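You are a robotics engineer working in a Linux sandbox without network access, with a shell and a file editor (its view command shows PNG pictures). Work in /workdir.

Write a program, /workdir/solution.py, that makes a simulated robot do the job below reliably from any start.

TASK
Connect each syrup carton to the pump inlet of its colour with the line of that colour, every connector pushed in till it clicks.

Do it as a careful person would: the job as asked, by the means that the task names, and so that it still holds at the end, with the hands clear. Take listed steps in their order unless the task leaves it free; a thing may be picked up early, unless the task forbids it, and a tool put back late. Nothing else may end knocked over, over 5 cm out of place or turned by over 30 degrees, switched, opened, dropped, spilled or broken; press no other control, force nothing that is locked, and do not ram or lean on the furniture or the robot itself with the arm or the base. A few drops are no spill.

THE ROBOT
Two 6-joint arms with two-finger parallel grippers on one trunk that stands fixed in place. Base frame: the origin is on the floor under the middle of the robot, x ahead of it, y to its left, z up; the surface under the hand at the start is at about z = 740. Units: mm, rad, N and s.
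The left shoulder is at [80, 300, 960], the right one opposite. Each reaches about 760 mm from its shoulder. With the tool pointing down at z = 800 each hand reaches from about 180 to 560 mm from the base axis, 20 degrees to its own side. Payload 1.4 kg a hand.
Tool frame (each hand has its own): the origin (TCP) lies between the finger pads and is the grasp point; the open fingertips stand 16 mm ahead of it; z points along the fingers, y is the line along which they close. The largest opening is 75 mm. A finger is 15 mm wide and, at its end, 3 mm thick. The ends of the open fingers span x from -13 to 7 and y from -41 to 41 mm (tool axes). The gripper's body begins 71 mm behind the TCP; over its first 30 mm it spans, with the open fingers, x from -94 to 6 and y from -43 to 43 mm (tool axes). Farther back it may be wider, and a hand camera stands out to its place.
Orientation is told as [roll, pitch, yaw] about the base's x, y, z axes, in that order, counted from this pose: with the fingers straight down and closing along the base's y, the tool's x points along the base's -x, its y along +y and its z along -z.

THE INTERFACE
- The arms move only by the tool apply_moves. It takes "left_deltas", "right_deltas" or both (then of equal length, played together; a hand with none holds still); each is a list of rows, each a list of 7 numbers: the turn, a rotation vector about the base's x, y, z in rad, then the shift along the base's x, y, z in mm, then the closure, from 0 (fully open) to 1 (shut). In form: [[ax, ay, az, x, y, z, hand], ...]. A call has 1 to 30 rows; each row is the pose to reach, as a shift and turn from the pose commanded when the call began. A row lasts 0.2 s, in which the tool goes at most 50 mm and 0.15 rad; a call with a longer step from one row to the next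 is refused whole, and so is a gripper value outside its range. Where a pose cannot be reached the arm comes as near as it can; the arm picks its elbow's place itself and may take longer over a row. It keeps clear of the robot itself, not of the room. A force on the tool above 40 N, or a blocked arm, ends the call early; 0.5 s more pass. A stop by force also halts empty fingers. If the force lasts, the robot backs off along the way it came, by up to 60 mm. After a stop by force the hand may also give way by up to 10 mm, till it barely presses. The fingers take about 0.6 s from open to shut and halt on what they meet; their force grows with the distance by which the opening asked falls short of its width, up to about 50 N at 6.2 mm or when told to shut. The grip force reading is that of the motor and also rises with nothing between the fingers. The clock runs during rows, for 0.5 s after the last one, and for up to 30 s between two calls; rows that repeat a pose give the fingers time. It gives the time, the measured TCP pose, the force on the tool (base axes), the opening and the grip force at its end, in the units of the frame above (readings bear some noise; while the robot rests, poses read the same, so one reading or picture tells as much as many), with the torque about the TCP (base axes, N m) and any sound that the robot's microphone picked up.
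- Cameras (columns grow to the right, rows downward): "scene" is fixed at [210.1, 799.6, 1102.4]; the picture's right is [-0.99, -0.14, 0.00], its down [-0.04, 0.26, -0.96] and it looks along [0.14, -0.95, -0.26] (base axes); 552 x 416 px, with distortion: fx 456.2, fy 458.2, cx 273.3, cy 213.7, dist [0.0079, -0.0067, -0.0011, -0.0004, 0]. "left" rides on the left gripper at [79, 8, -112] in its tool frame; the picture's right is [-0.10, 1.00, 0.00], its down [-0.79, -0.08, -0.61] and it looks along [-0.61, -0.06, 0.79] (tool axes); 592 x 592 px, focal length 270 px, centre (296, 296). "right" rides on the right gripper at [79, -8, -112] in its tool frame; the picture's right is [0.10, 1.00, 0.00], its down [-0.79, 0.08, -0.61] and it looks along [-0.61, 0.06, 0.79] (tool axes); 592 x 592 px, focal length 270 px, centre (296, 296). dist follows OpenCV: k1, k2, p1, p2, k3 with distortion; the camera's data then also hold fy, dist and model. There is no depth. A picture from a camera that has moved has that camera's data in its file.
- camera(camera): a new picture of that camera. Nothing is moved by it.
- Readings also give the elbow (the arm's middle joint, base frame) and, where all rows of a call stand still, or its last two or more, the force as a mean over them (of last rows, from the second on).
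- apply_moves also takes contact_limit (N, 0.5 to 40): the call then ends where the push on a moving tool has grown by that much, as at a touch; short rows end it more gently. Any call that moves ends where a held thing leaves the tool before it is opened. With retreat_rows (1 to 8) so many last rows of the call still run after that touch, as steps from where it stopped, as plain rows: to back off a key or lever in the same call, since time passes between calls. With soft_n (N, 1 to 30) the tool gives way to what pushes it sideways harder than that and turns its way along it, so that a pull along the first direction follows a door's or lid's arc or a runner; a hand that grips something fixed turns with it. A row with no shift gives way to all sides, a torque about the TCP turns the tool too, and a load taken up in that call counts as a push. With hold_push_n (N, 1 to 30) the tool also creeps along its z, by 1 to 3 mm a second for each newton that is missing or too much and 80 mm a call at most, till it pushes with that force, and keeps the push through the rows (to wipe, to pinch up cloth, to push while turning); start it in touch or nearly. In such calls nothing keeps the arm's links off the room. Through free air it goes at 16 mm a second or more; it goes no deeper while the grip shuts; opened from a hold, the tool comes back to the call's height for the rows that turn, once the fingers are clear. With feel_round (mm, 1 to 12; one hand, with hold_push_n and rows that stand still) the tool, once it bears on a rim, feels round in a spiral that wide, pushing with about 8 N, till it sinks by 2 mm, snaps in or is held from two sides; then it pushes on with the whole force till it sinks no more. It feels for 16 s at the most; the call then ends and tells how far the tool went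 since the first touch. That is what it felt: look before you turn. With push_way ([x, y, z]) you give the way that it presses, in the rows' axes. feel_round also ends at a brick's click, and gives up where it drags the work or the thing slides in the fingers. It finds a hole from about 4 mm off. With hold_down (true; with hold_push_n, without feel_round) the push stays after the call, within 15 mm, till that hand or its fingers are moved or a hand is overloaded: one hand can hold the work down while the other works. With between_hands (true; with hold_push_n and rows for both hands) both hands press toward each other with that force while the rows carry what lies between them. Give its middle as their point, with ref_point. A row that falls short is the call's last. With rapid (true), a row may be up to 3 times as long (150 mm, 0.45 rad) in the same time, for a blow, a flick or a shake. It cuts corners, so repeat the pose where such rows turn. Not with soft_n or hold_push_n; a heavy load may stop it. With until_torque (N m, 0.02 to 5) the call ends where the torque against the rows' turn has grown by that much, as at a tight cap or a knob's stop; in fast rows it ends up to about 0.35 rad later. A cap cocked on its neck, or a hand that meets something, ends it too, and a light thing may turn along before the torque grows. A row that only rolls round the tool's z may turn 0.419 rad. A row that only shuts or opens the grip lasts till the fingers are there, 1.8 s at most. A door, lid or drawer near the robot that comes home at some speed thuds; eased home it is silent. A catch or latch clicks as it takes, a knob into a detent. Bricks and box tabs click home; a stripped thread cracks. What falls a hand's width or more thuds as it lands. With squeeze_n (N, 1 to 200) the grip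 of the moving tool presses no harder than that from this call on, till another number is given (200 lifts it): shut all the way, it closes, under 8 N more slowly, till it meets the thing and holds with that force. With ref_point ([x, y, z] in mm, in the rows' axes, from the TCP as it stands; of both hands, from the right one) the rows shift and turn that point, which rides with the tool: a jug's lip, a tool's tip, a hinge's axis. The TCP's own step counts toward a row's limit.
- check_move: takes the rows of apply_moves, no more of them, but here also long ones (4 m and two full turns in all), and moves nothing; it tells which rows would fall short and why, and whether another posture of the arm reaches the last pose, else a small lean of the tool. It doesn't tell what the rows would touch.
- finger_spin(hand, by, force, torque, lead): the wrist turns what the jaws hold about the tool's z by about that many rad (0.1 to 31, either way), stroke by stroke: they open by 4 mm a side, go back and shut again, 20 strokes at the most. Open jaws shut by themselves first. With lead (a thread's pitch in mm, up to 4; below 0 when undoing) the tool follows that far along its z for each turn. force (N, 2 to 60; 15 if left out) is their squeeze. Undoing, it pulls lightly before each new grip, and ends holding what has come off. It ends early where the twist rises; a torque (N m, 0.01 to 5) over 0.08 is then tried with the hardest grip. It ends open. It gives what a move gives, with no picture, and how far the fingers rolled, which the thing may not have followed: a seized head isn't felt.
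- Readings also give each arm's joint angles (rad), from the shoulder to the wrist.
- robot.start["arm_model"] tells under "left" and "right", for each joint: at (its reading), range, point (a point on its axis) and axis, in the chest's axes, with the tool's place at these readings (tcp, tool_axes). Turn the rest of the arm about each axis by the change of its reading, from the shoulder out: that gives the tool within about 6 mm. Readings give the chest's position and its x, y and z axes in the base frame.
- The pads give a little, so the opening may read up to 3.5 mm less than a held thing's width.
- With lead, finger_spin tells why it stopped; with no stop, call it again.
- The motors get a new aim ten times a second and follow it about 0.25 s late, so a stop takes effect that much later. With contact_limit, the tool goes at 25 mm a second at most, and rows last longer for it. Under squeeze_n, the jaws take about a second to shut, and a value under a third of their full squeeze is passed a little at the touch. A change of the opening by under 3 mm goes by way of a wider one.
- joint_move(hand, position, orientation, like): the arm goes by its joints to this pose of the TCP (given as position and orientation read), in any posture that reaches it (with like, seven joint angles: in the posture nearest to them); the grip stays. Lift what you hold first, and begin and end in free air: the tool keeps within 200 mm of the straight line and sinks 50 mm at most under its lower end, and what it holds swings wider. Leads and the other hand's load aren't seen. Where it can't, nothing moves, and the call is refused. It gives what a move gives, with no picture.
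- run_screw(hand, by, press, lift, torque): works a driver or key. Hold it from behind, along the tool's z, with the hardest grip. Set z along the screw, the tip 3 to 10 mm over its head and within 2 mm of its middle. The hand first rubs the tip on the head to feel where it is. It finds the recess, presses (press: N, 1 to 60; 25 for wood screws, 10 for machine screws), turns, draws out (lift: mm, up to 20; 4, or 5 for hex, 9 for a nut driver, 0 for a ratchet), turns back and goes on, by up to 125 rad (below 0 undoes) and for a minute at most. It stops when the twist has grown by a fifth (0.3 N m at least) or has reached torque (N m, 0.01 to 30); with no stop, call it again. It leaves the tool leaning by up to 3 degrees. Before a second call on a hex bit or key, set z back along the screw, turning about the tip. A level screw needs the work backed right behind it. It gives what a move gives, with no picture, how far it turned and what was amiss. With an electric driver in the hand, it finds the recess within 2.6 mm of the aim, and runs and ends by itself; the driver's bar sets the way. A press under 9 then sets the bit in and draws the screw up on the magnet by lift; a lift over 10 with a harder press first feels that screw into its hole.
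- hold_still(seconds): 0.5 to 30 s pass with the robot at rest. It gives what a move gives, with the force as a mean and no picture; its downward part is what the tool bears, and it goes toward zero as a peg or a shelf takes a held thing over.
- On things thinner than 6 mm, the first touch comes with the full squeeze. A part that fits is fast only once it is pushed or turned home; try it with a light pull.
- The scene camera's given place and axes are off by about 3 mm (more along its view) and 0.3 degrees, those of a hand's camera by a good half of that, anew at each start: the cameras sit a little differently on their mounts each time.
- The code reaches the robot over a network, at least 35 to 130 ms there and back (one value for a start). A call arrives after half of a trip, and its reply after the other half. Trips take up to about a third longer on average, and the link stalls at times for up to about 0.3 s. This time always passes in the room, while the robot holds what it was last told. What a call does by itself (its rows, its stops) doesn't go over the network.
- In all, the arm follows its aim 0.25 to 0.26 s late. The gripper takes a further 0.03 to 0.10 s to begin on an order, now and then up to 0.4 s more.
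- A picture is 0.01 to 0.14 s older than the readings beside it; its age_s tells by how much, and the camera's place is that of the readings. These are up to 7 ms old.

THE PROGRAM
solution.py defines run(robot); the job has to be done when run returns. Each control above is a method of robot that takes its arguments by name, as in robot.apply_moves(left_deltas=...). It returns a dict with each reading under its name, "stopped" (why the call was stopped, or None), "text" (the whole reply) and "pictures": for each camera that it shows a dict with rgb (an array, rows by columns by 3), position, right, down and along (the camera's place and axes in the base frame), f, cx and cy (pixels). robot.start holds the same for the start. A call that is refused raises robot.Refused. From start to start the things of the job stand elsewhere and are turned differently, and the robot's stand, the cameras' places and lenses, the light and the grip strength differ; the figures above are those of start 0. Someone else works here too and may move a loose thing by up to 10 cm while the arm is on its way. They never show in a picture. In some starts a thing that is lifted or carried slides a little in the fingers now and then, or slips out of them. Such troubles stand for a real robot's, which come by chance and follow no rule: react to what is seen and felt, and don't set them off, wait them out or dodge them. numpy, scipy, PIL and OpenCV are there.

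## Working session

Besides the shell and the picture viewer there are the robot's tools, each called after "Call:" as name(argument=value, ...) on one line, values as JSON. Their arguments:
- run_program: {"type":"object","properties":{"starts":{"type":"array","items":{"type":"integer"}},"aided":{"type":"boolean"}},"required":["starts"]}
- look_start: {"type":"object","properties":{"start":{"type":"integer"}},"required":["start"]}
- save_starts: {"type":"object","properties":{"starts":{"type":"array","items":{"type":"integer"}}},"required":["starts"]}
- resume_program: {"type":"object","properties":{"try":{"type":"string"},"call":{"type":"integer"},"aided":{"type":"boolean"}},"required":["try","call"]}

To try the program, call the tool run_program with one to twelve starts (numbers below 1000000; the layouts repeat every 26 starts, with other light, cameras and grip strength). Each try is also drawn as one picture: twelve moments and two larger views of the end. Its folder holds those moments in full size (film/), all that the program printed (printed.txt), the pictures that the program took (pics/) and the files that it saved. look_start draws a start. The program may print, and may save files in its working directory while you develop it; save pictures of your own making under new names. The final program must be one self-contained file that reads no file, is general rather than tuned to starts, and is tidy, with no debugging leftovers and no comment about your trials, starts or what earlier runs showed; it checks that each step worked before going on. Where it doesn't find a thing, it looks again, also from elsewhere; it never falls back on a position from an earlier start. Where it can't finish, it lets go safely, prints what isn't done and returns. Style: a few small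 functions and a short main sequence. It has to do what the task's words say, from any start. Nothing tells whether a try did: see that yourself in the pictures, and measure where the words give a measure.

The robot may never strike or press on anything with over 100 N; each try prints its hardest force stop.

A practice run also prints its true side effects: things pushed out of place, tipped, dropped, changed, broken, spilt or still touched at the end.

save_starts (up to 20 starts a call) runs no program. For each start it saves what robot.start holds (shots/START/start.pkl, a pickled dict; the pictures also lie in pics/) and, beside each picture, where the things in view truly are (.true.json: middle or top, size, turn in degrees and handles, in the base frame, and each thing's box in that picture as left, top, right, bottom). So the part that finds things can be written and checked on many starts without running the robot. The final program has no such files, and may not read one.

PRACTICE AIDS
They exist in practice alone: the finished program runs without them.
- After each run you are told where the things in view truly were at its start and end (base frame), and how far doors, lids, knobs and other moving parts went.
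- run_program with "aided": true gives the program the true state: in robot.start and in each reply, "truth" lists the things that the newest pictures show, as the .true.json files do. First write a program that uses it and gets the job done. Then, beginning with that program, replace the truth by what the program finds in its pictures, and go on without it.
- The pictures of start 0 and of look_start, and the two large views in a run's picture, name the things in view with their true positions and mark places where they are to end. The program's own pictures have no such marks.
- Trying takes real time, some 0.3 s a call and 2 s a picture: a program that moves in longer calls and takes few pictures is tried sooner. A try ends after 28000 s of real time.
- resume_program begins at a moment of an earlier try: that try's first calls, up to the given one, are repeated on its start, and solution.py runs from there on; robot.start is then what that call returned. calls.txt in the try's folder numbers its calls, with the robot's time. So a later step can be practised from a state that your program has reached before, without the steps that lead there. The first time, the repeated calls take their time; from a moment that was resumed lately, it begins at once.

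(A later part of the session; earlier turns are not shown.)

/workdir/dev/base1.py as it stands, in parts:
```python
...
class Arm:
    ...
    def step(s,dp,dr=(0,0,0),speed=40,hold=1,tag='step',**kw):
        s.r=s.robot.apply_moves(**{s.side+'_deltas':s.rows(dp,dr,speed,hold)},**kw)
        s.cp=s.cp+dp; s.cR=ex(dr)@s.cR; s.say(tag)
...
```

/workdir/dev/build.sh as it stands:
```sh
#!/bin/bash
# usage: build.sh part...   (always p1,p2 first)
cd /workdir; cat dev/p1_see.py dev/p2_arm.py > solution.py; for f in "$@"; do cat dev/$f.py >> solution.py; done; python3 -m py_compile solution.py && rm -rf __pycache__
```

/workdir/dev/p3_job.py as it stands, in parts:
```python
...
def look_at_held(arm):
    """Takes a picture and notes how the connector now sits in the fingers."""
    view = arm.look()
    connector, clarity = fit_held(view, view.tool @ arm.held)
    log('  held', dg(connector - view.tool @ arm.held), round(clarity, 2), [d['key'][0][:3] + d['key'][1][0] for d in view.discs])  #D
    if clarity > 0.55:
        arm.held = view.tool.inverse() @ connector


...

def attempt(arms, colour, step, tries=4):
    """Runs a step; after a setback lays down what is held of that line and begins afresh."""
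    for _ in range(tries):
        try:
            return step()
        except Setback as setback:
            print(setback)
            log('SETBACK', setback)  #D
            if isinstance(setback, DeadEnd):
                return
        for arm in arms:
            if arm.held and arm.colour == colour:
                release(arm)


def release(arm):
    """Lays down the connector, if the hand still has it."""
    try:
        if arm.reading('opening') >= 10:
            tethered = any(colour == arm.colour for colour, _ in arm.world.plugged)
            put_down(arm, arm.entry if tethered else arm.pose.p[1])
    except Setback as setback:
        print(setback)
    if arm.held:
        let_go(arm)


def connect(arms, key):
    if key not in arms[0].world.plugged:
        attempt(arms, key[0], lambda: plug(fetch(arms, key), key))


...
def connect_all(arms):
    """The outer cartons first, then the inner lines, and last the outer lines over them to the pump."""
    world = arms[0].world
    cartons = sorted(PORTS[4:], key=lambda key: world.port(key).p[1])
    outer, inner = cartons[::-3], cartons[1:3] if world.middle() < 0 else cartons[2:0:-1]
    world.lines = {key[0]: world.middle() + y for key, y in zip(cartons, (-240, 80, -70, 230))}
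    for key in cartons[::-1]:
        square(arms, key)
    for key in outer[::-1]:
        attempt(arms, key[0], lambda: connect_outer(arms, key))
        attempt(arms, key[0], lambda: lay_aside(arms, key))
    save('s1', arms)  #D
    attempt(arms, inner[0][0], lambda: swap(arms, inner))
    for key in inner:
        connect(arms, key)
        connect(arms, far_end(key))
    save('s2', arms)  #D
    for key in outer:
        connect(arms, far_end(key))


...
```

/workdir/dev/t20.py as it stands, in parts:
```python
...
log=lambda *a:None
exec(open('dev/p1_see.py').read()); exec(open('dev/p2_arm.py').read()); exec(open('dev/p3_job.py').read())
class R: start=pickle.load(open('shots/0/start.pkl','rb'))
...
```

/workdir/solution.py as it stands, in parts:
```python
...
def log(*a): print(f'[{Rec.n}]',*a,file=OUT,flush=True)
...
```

```bash
cd /workdir; cat dev/p1_see.py
```

```text
"""Connects each syrup carton to the pump inlet of its colour with the line of that colour."""
import re

import cv2
import numpy as np
from scipy.optimize import least_squares
from scipy.spatial.transform import Rotation

# Sizes of the things, in mm.
TABLE = 740.0
PORT_Z = TABLE + 50
DISC = 21.0                     # radius of the coloured disc round a port
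HOLE = 5.0                      # radius of its mouth
FLAT = 8.5                      # half width of a connector's octagonal body
HALF = 15.0                     # half length of that body
TIP = 26.0                      # from the body's middle to the end of the metal tip
TAIL = 27.0                     # from the body's middle to the end of the hose ferrule

# Hue range, least saturation, and RGB weights that set the colour off from card and counter.
COLOURS = {
    'red': ((-14, 10), 0.45, (1.0, -1.85, 0.85)),
    'orange': ((12, 29.5), 0.5, (1.0, -1.5, 0.5)),
    'yellow': ((42, 62), 0.5, (-1.1, 2.1, -1.0)),
    'green': ((85, 145), 0.3, (-1.0, 1.0, 0.0)),
}
PORTS = [(colour, owner) for owner in ('pump', 'carton') for colour in COLOURS]
DOWN = np.diag([-1.0, 1.0, -1.0])
UP = np.array([0.0, 0.0, 1.0])
NEUTRAL = np.eye(3)
ANGLES = np.arange(48) * np.pi / 24
CORNERS = np.array([[x, np.cos(a), np.sin(a)] for x in (-1, 1) for a in (np.arange(8) + 0.5) * np.pi / 4])
BODY = CORNERS * [HALF, FLAT * 1.08, FLAT * 1.08]
FERRULE = CORNERS * [(TAIL - HALF) / 2 + 3, 6.2, 6.2] - [(TAIL + HALF) / 2 + 3, 0, 0]
NOSE = CORNERS * [(TIP - HALF) / 2, 5.0, 5.0] + [(TIP + HALF) / 2, 0, 0]


# ---------------------------------------------------------------- geometry

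def turn(vector):
    return Rotation.from_rotvec(vector).as_matrix()


def rotvec(matrix):
    return Rotation.from_matrix(matrix).as_rotvec()


def level(heading):
    return turn(UP * heading)


def wrap(angle):
    return (angle + np.pi) % (2 * np.pi) - np.pi


class Pose:
    """A place p and axes R."""

    def __init__(self, p, R):
        self.p, self.R = np.array(p, float), np.array(R, float)

    def __matmul__(self, other):
        return Pose(self.p + self.R @ other.p, self.R @ other.R)

    def __sub__(self, other):
        return np.r_[self.p - other.p, rotvec(self.R @ other.R.T)]

    def __add__(self, twist):
        return Pose(self.p + twist[:3], turn(twist[3:]) @ self.R)

    def inverse(self):
        return Pose(-self.R.T @ self.p, self.R.T)

    def shifted(self, shift):
        return Pose(self.p + shift, self.R)

    def points(self, local):
        return np.asarray(local) @ self.R.T + self.p

    @property
    def heading(self):
        """Direction of the x axis over the counter."""
        return np.arctan2(-self.R[0, 1], self.R[1, 1]) if abs(self.R[2, 0]) > 0.95 else np.arctan2(self.R[1, 0], self.R[0, 0])


def camera_pose(picture):
    axes = np.array([picture['right'], picture['down'], picture['along']]).T
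    return Pose(picture['position'], Rotation.from_matrix(axes).as_matrix())


# ---------------------------------------------------------------- pictures

def hue_sat_value(rgb):
    hsv = cv2.cvtColor(np.asarray(rgb, np.float32).reshape(1, -1, 3), cv2.COLOR_RGB2HSV).reshape(np.shape(rgb))
    return (hsv[..., 0] + 60) % 360 - 60, hsv[..., 1], hsv[..., 2]


def has_colour(rgb, colour):
    hue, sat, value = hue_sat_value(rgb)
    (low, high), least, _ = COLOURS[colour]
    if colour == 'orange':
        high = np.where(sat > 0.7, 38, high)
    return (hue > low) & (hue < high) & (sat > least) & (value > 0.08)


class View:
    """A hand camera's picture, white-balanced on the counter, and the place it was taken from."""

    def __init__(self, picture, pose, white=None):
        self.pose, self.f = pose, picture['f']
        self.centre = np.array([picture['cx'], picture['cy']]) - 0.5
        self.image = cv2.GaussianBlur(picture['rgb'].astype(np.float32), (0, 0), 0.6)
        self.white = self.counter_colour() if white is None else white
        self.image = (self.image / self.white).astype(np.float32)

    def counter_colour(self):
        rgb = self.at([370, 0, TABLE] + grid((6, 6, 0), (16, 41, 0)))
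        rgb = rgb[(rgb.min(1) > 0.5 * rgb.max(1)) & (rgb.min(1) > 40) & (rgb.max(1) < 248)]
        if len(rgb) < 20:
            return np.full(3, 200.0)
        return np.median(rgb[rgb.sum(1) >= np.median(rgb.sum(1))], 0)

    def project(self, points):
        local = (np.asarray(points) - self.pose.p) @ self.pose.R
        return local[..., :2] / np.maximum(local[..., 2:], 1) * self.f + self.centre

    def rays(self, pixels):
        """Sight lines in the camera's axes, scaled to unit depth."""
        pixels = np.asarray(pixels, float)
        return np.concatenate([(pixels - self.centre) / self.f, np.ones(pixels.shape[:-1] + (1,))], -1)

    def hit(self, pixels, point, normal):
        """Where the pixels' sight lines meet a plane."""
        rays = self.rays(pixels) @ self.pose.R.T
        return self.pose.p + rays * (((point - self.pose.p) @ normal) / (rays @ normal))[..., None]

    def depth(self, points):
        return (np.asarray(points) - self.pose.p) @ self.pose.R[:, 2]

    def sample(self, pixels):
        pixels = np.asarray(pixels, np.float32)
        rows = pixels.reshape(-1, pixels.shape[-2] if pixels.ndim > 2 else 1, 2)
        return cv2.remap(self.image, rows, None, cv2.INTER_LINEAR).reshape(pixels.shape[:-1] + (3,))

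    def at(self, points):
        return self.sample(self.project(points))

    def edges(self, pixels, normals, reach, colour):
        """Where the colour ends along each outward normal: the pixels, which were found, and what lies beyond."""
        steps = np.arange(-reach - 3, reach + 3.01, 0.5)
        rgb = self.sample(pixels[:, None] + normals[:, None] * steps[:, None])
        score, inside = rgb @ np.array(COLOURS[colour][2]), has_colour(rgb, colour)
        drop = score[:, 4:-8] + score[:, 5:-7] - score[:, 7:-5] - score[:, 8:-4]
        ends = inside[:, 1:-11] & ~inside[:, 12:]
        row, best = np.arange(len(pixels)), np.clip(np.argmax(drop * ends, 1), 2, drop.shape[1] - 3)
        near = np.maximum(np.stack([drop[row, best + k] for k in range(-2, 3)], 1), 0)
        found = ends[row, best] & (near[:, 2] >= 0.95 * near.max(1)) & (near[:, 2] > 0.02)
        weight = np.maximum(near - 0.5 * near[:, 2:3], 0) + 1e-9
        offset = steps[best + 6] + 0.5 * (weight @ np.arange(-2, 3)) / weight.sum(1)
        return pixels + normals * offset[:, None], found, rgb[row, best + 12]


def ring(port, radius):
    return port.points(np.stack([0 * ANGLES, np.cos(ANGLES), np.sin(ANGLES)], 1) * np.reshape(radius, (-1, 1)))


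def hole_candidates(view, face):
    """Points on the plane x = face that look like a colourless spot in a coloured ring."""
    y, z = np.meshgrid(np.arange(-560, 560, 1.0), np.arange(PORT_Z - 60, PORT_Z + 60, 1.0))
    points = np.stack([np.full_like(y, face), y, z], -1)
    flat = view.at(points)
    chroma = flat.max(2) - flat.min(2)
    core, soft = cv2.GaussianBlur(chroma, (0, 0), 1.2), cv2.GaussianBlur(chroma, (0, 0), 1.8)
    shifts = np.round(11 * np.stack([np.sin(ANGLES[::4]), np.cos(ANGLES[::4])], 1)).astype(int)
    around = np.sort([np.roll(soft, tuple(shift), (0, 1)) for shift in shifts], 0)[2]
    score = (around - core) / (around + 0.05)
    return points[(score == cv2.dilate(score, np.ones((15, 15)))) & (score > 0.25) & (around > 0.1)]


def fit_disc(view, port, colour, reach=8):
    """Fits an ellipse to a port's disc; gives the sight lines to its middle and rim, or None if it is partly hidden."""
    def radius(shape, angle):
        return shape[2] + shape[3] * np.cos(2 * angle) + shape[4] * np.sin(2 * angle)

    def misfit(shape):
        offset = rim - shape[:2]
        return np.r_[np.hypot(*offset.T) - radius(shape, np.arctan2(offset[:, 1], offset[:, 0])),
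                     0.3 * shape[3:], 0.05 * shape[:2]]

    shape = np.array([0, 0, DISC, 0, 0.0])
    for search, tolerance in ((reach, 0.8), (3, 0.3)):
        middle = Pose(port.points([0, *shape[:2]]), port.R)
        pixels = view.project(ring(middle, radius(shape, ANGLES)))
        normals = view.project(ring(middle, radius(shape, ANGLES) + 1)) - pixels
        scale = np.linalg.norm(normals, axis=1)
        pixels, found, beyond = view.edges(pixels, normals / scale[:, None], max(2, round(search * scale.mean())), colour)
        found &= beyond.max(1) > 0.17
        if found.sum() < 36:
            return None
        rim = port.inverse().points(view.hit(pixels[found], port.p, port.R[:, 0]))[:, 1:]
        shape = least_squares(misfit, shape, loss='cauchy', f_scale=tolerance).x
    good = np.abs(misfit(shape)[:-4]) * scale.mean() < 0.6
    if good.sum() < 45 or not 14 < shape[2] < 30 or np.hypot(*shape[3:]) > 0.2 * shape[2]:
        return None
    middle = port.points([0, *shape[:2]])
    owner = 'pump' if np.median(hue_sat_value(beyond[found])[1]) < 0.25 else 'carton'
    return {'key': (colour, owner), 'middle': view.rays(view.project(middle)), 'rim': view.rays(pixels[found][good]),
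            'place': view.pose.p + (middle - view.pose.p) * DISC / shape[2], 'offset': np.hypot(*shape[:2])}


def find_discs(view, face):
    """The free ports in a picture, at most one for each colour and owner."""
    discs = {}
    for point in hole_candidates(view, face):
        port = Pose(point, NEUTRAL)
        around, hole = view.at(ring(port, 11)), view.at(point)
        for colour in COLOURS:
            if has_colour(around, colour).mean() < 0.65 or hole.max() > 0.9 * np.median(around.max(1)):
                continue
            disc = fit_disc(view, port, colour)
            if disc and disc['offset'] < 2.5 and len(disc['rim']) > len(discs.get(disc['key'], {'rim': []})['rim']):
                discs[disc['key']] = disc
    return list(discs.values())


def grid(steps, counts):
    """All combinations of up to so many steps to either side."""
    axes = [np.arange(-count, count + 1) * step for step, count in zip(steps, counts)]
    return np.stack(np.meshgrid(*axes), -1).reshape(-1, len(axes))


def find_hole(view, port, colour):
    """The port shifted along its face to where its mouth is seen close by, or None."""
    shifts = grid((0, 0.25, 0.25), (0, 24, 24)) @ port.R.T
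    inner, outer = (view.at(ring(port, HOLE + step)[::2] + shifts[:, None]) for step in (-1.0, 1.0))
    contrast = np.ptp(outer, axis=2) - np.ptp(inner, axis=2)
    best = np.argmax(np.sqrt(np.maximum(contrast, 0)).mean(1))
    found = port.shifted(shifts[best])
    around, within = view.at(ring(found, HOLE + 2)), view.at(ring(found, HOLE - 2.5))
    clear = has_colour(around, colour) & (np.ptp(within, axis=1) < 0.4 * np.ptp(around, axis=1))
    return found if clear.mean() > 0.65 else None


def outline(view, connector):
    """Points on the visible outline of a connector's body, in its own axes, and their normals in the picture."""
    pixels = view.project(connector.points(BODY))
    hull = cv2.convexHull(pixels.astype(np.float32), returnPoints=False)[:, 0]
    points, normals = [], []
    for a, b in zip(hull, np.roll(hull, -1)):
        side = pixels[b] - pixels[a]
        length = np.linalg.norm(side)
        shares = np.arange(0.5, min(12, int(length / 2.5))) / max(1, min(12, int(length / 2.5)))
        points += [BODY[a] + (BODY[b] - BODY[a]) * (0.1 + 0.8 * share) for share in shares]
        normals += [np.array([side[1], -side[0]]) / (length + 1e-9)] * len(shares)
    if not points:
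        return np.zeros((0, 3)), np.zeros((0, 2))
    nearer = FERRULE if (view.pose.p - connector.p) @ connector.R[:, 0] < 0 else NOSE
    cover = cv2.convexHull(view.project(connector.points(nearer)).astype(np.float32))
    clear = [cv2.pointPolygonTest(cover, (float(u), float(v)), False) < 0 for u, v in view.project(connector.points(points))]
    return np.array(points)[clear], np.array(normals)[clear]


def fit_connector(views, colour, guess, spread, reaches=(5, 2.5, 1.5), darkest=0.0):
    """Fits a connector's pose to its outline; spread is the guess's doubt along and about its own axes.

    Gives the pose and the share of the outline that agrees with it."""
    def moved(change):
        return guess @ Pose(change[:3], turn(change[3:]))

    def misfit(change):
        pose = moved(change)
        return np.concatenate([((view.project(pose.points(points)) - pixels) * normals).sum(1) / 0.7
                               for view, points, pixels, normals in seen])

    def cost(change):
        error = misfit(change)
        return np.r_[np.sign(error) * soft * np.sqrt(np.log1p((error / soft) ** 2)), change / spread]

    change = np.zeros(6)
    for reach in reaches:
        pose, seen, total = moved(change), [], 0
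        for view in views:
            points, normals = outline(view, pose)
            if len(points):
                search = max(2, round(reach * view.f / max(view.depth(pose.p), 40)))
                pixels, found, beyond = view.edges(view.project(pose.points(points)), normals, search, colour)
                found &= beyond.max(1) > darkest
                seen.append((view, points[found], pixels[found], normals[found]))
                total += len(points)
        if sum(len(part[1]) for part in seen) < 8:
            return pose, 0.0
        soft = max(0.8, 0.6 * reach)
        change = least_squares(cost, change, x_scale=spread).x
    return moved(change), (np.abs(misfit(change)) < 1.5).sum() / total


def octagon(x, radius, faces):
    """Points along some sides of a connector's cross-section at x, and their outward normals."""
    normals = np.array([[[0, np.sin(k * np.pi / 4), np.cos(k * np.pi / 4)]] * 5 for k in faces])
    along = np.cross(normals, [1, 0, 0]) * np.linspace(-0.33, 0.33, 5)[:, None]
    return [x, 0, 0] + radius * (normals + along), normals


def fit_held(view, guess):
    """Finds the connector between the fingers, seen from behind; gives its pose and how clear its edges are."""
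    points, normals = map(np.vstack, zip(octagon(0, FLAT - 0.2, range(8)), octagon(2 * HALF, FLAT - 0.2, range(-1, 2)),
                                         octagon(HALF - TAIL, 4.1, range(-2, 3))))
    probes = np.stack([points - 0.6 * normals, points + 0.6 * normals])
    rear, best = guess @ Pose([-HALF, 0, 0], NEUTRAL), np.zeros(3)
    for steps, counts in (((0.5, 0.5, 0.035), (7, 16, 6)), ((0.15, 0.15, 0.008), (4, 4, 5))):
        changes = best + grid(steps, counts)        # sideways, up, nose down
        shifts = np.pad(changes[:, :2], ((0, 0), (1, 0)))[:, None, None, None]
        places = rear.points(np.einsum('cij,wskj->cwski', turn(changes[:, 2:] * [0, 1, 0]), probes) + shifts)
        light = np.log(view.at(places.reshape(len(changes), -1, 3)) + 0.06).reshape(places.shape)
        edges = np.tanh(1.6 * np.linalg.norm(np.median(light[:, 0] - light[:, 1], 2), axis=2))
        back, ahead = view.project(places[:, 0, [0, 9], 2])[..., 1].T
        edges[(ahead - back) * view.depth(rear.p) / view.f < 2.2, 8:11] = 0.3     # the rear edge must not count twice
        clarity = edges.mean(1)
        winner = np.argmax(clarity - 0.02 * np.linalg.norm(changes / [3, 2, 0.035], axis=1))
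        best = changes[winner]
    return rear @ Pose([0, *best[:2]], turn([0, best[2], 0])) @ Pose([HALF, 0, 0], NEUTRAL), clarity[winner]


def hose_behind(view, connector, colour):
    """How much more a hose shows behind the ferrule than ahead of the tip, from -1 to 1."""
    def share(sign):
        spots = [[[sign * (TAIL + x), y, 0] for y in (-5, -2.5, 0, 2.5, 5)] for x in (3, 6, 9, 12)]
        return has_colour(view.at(connector.points(spots)), colour).any(1).mean()
    return share(-1) - share(1)


def shape_score(view, connector, colour):
    """How well a connector so placed explains the colour's patch."""
    points, normals = outline(view, connector)
    if len(points) < 4:
        return 0.0
    pixels, margin = view.project(connector.points(points)), 2.5 * view.f / view.depth(connector.p)
    inner, outer = view.sample(pixels - normals * margin), view.sample(pixels + normals * margin)
    ferrule = view.at(connector.points([[-HALF - 7, 0, 3], [-HALF - 9, 0, 3]]))
    return (has_colour(inner, colour).mean() - has_colour(outer, colour).mean()
            - 0.1 * has_colour(ferrule, colour).mean() + 0.15 * hose_behind(view, connector, colour))


def find_connectors(view, colour, face):
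    """The connectors of a colour that lie on the counter short of x = face, as (pose, quality)."""
    mask = cv2.morphologyEx(has_colour(view.image, colour).astype(np.uint8), cv2.MORPH_CLOSE, np.ones((3, 3)))
    width = cv2.GaussianBlur(cv2.distanceTransform(np.pad(mask, 1), cv2.DIST_L2, 5)[1:-1, 1:-1], (0, 0), 1.0)
    rows, columns = np.nonzero((width == cv2.dilate(width, np.ones((7, 7)))) & (width > 2.2))
    places = view.hit(np.stack([columns, rows], 1), UP * (TABLE + FLAT), UP)
    depths = view.depth(places)
    radii = width[rows, columns] * depths / view.f
    found = []
    for k in np.argsort(-radii):
        if not (5 < radii[k] < 14 and 50 < depths[k] < 520 and 150 < places[k, 0] < face - 5):
            continue
        if any(np.linalg.norm(places[k] - pose.p) < 16 for pose, _ in found):
            continue
        guesses = [Pose(places[k], level(a)) @ Pose([along, 0, 0], NEUTRAL) for a in ANGLES[::2] for along in (-5, 0, 5)]
        guess = max(guesses, key=lambda pose: shape_score(view, pose, colour))
        pose, quality = fit_connector([view], colour, guess, np.array([6, 6, 1.0, 0.1, 0.04, 0.3]))
        hose = hose_behind(view, pose, colour)
        if hose + 0.3 * np.cos(pose.heading) < 0:
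            pose = Pose(pose.p, pose.R @ level(np.pi))
        if quality > 0.5 and all(np.linalg.norm(pose.p - other.p) > 14 for other, _ in found):
            found.append((pose, quality - 0.3 * (abs(hose) < 0.3)))
    return found


def pieces(view, colour, other, middle, reach):
    """Into how many pieces a line is cut by another that lies over it, on the counter round a point."""
    rgb = view.at([*middle[:2], TABLE + 4] + grid((1, 1, 0), (reach, reach, 0)).reshape(2 * reach + 1, -1, 3))
    own, foreign = (cv2.morphologyEx(has_colour(rgb, name).astype(np.uint8), cv2.MORPH_OPEN, np.ones((2, 2)))
                    for name in (colour, other))
    _, labels, stats, _ = cv2.connectedComponentsWithStats(own)
    met = np.unique(labels[(cv2.dilate(foreign, np.ones((9, 9))) & own) > 0])
    return int((stats[met, cv2.CC_STAT_AREA] > 40).sum())


# ---------------------------------------------------------------- arm model and map of the ports

JOINTS = [0, 1, 3, 4, 5, 6]
FAULTS = 21


class Chain:
    """An arm's kinematics, from the model that the robot gives."""

    def __init__(self, start, side):
        model, chest = start['arm_model'][side], np.array(start['chest position'])
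        self.home = np.array(model['at'])[JOINTS]
        self.limits = np.array(model['range'])[JOINTS]
        self.limits[2, 0] = 0.45    # keeps the elbow bent
        self.pivots = np.array(model['point'])[JOINTS] + chest
        axes = np.array(model['axis'])[JOINTS]
        self.axes = axes / np.linalg.norm(axes, axis=1)[:, None]
        self.tool = Pose(model['tcp'] + chest, Rotation.from_matrix(np.array(model['tool_axes']).T).as_matrix())

    def forward(self, joints):
        """The tool's pose and the Jacobian."""
        link, pivots, axes = Pose(np.zeros(3), NEUTRAL), [], []
        for pivot, axis, R in zip(self.pivots, self.axes, turn(self.axes * (joints - self.home)[:, None])):
            pivots.append(link.points(pivot))
            axes.append(link.R @ axis)
            link = link @ Pose(pivot - R @ pivot, R)
        tool = link @ self.tool
        return tool, np.vstack([np.cross(axes, tool.p - np.array(pivots)).T, np.transpose(axes)])

    def solve(self, pose, joints):
        for _ in range(40):
            tool, jacobian = self.forward(joints)
            step = np.linalg.lstsq(jacobian, pose - tool, rcond=None)[0]
            joints = joints + step / max(1.0, np.abs(step).max() / 0.3)
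            if np.abs(step).max() < 1e-5:
                break
        return joints

    def faults(self, joints):
        """How the tool is displaced by a typical amount of each fault: joint offsets, sag, base and camera mount."""
        tool, jacobian = self.forward(joints)
        zero, unit = np.zeros((3, 3)), np.eye(3)
        return np.hstack([0.035 * jacobian, (jacobian * jacobian[2] / 400 * 0.02)[:, 1:4],
                          7 * np.vstack([unit, zero]), 0.012 * np.vstack([np.cross(unit, tool.p - self.pivots[0]).T, unit]),
                          2 * np.vstack([tool.R, zero]), 0.004 * np.vstack([zero, tool.R])])


class Map:
    """A Kalman filter over both arms' faults and each port's x, y and heading."""

    JITTER = np.array([0.6, 0.6, 0.6, 0.003, 0.003, 0.003])

    def __init__(self):
        size = 2 * FAULTS + 3 * len(PORTS)
        self.mean, self.cov, self.sightings = np.zeros(size), np.eye(size), dict.fromkeys(PORTS, 0)
        self.plugged, self.jammed = set(), set()    # the ports that hold a connector, and those of them that gave no click
        self.lines = {}                             # the y about which each line's loose ends lie
        for key in PORTS:
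            self.loosen(key, 80)
        inlets = [self.slot(key).start for key in PORTS if key[1] == 'pump']
        self.cov[np.ix_(inlets, inlets)] = 80.0 ** 2 + 0.01 * np.eye(len(inlets))

    @staticmethod
    def slot(key):
        if key in PORTS:
            return slice(2 * FAULTS + 3 * PORTS.index(key), 2 * FAULTS + 3 * PORTS.index(key) + 3)
        return slice(0, FAULTS) if key == 'left' else slice(FAULTS, 2 * FAULTS)

    def loosen(self, key, doubt):
        """Allows for a port having moved by about so many mm."""
        slot = self.slot(key)
        self.cov[slot], self.cov[:, slot] = 0, 0
        self.cov[slot, slot] = np.diag([doubt, doubt, 0.1 if key[1] == 'carton' else 1e-4]) ** 2

    def port(self, key, state=None):
        """A port's mouth, with its x axis pointing inward."""
        x, y, heading = (self.mean if state is None else state)[self.slot(key)]
        return Pose([x, y, PORT_Z], level(heading))

    def face(self):
        """The x of the pump's front."""
        return self.port(PORTS[0]).p[0] if any(self.sightings[key] for key in PORTS[:4]) else 505.0

    def middle(self):
        """The y of the pump's middle."""
        return np.mean([self.port(key).p[1] for key in PORTS[:4]])

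    def place(self, key, port):
        """Notes where a carton's port has got to."""
        if key[1] == 'carton':
            self.loosen(key, 3)
            self.mean[self.slot(key)] = *port.p[:2], port.heading

    def misfit(self, disc, camera, port):
        """The errors of a disc's middle and of its rim, in units of their noise."""
        local = camera.inverse() @ port
        middle, rim = disc['middle'], disc['rim']
        reach = local.p @ local.R[:, 0]
        spokes = rim * (reach / (rim @ local.R[:, 0]))[:, None] - middle * reach / (middle @ local.R[:, 0])
        return np.r_[(local.p[:2] / local.p[2] - middle[:2]) / 0.0012,
                     (np.linalg.norm(spokes, axis=1) - DISC) / local.p[2] / 0.003]

    def update(self, side, faults, tool, mount, discs):
        """Learns from the discs seen with the tool read at that pose; gives the camera's true pose."""
        for disc in discs:
            if not self.sightings[disc['key']]:
                inlet = disc['key'][1] == 'pump'
                if inlet and not any(self.sightings[key] for key in PORTS[:4]):
                    self.mean[[self.slot(key).start for key in PORTS[:4]]] = disc['place'][0]
                self.mean[self.slot(disc['key'])][inlet:2] = disc['place'][inlet:2]
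            self.sightings[disc['key']] += 1
        size = len(self.mean)
        to_twist = np.zeros((6, size + 6))
        to_twist[:, self.slot(side)], to_twist[:, size:] = faults, np.diag(self.JITTER)
        prior, weight = np.r_[self.mean, np.zeros(6)], np.eye(size + 6)
        weight[:size, :size] = np.linalg.inv(self.cov)
        state = prior.copy()
        for _ in range(4):
            normal, gradient = weight.copy(), weight @ (state - prior)
            for disc in discs:
                error, slope = self.linearise(disc, tool, mount, to_twist, state)
                normal += slope.T @ slope
                gradient += slope.T @ error
            state -= np.linalg.solve(normal, gradient)
        self.mean, self.cov = state[:size], np.linalg.inv(normal)[:size, :size]
        return (tool + to_twist @ state) @ mount

    def linearise(self, disc, tool, mount, to_twist, state):
        def error(values):
            return self.misfit(disc, (tool + values[:6]) @ mount, Pose([*values[6:8], PORT_Z], level(values[8])))

        lift = np.vstack([to_twist, np.eye(len(state))[self.slot(disc['key'])]])
        values = lift @ state
        base = error(values)
        return base, np.transpose([(error(values + step) - base) / 1e-4 for step in 1e-4 * np.eye(9)]) @ lift

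    def surprise(self, disc, side, faults, tool, mount):
        """By how many standard deviations a disc is off its expected place in the picture."""
        size = len(self.mean)
        to_twist = np.zeros((6, size))
        to_twist[:, self.slot(side)] = faults
        error, slope = self.linearise(disc, tool, mount, to_twist, self.mean)
        error, slope = np.r_[error[:2], error[2:].mean()], np.vstack([slope[:2], slope[2:].mean(0)])
        doubt = slope @ self.cov @ slope.T + np.diag([16.0, 16.0, 0.2])
        return np.sqrt(error @ np.linalg.solve(doubt, error))

    def observe(self, side, faults, tool, mount, discs):
        """Sorts out false discs, notices moved cartons and ports that have lost their connector, then updates."""
        kept, calibrated = [], np.trace(self.cov[self.slot(side), self.slot(side)]) < 18
        for disc in discs:
            key = disc['key']
            if abs(disc['place'][2] - PORT_Z) > (12 if calibrated else 45):
                continue
            if self.sightings[key] and self.surprise(disc, side, faults, tool, mount) > 4:
                if key[1] == 'pump':
                    continue
                self.sightings[key] = 0
                self.loosen(key, 80)
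            self.plugged.discard(key)
            kept.append(disc)
        return self.update(side, faults, tool, mount, kept)
```

```bash
cd /workdir; python3 - <<'E'
import re
s=open('dev/p3_job.py').read()
old=s[s.index("def attempt("):s.index("def release(")]
new='''def attempt(arms, step, tries=4):
    """Runs a step; after a setback lays down what it has picked up and begins afresh."""
    free = [arm for arm in arms if not arm.held]
    for _ in range(tries):
        try:
            return step()
        except Setback as setback:
            print(setback)
            log('SETBACK', setback)  #D
            for arm in free:
                if arm.held:
                    release(arm)
            if isinstance(setback, DeadEnd):
                return


'''
s=s.replace(old,new)
s=s.replace("attempt(arms, key[0], lambda","attempt(arms, lambda").replace("attempt(arms, inner[0][0], lambda","attempt(arms, lambda")
s=s.replace("if clarity > 0.55:","if clarity > 0.5:")
open('dev/p3_job.py','w').write(s)
E
grep -n "attempt(" dev/p3_job.py; dev/build.sh hook p3_job tail; python3 -m pyflakes solution.py 2>&1 | head
```

```text
435:def attempt(arms, step, tries=4):
465:        attempt(arms, lambda: plug(fetch(arms, key), key))
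531:        attempt(arms, lambda: connect_outer(arms, key))
532:        attempt(arms, lambda: lay_aside(arms, key))
534:    attempt(arms, lambda: swap(arms, inner))
python3.13: No module named pyflakes
```

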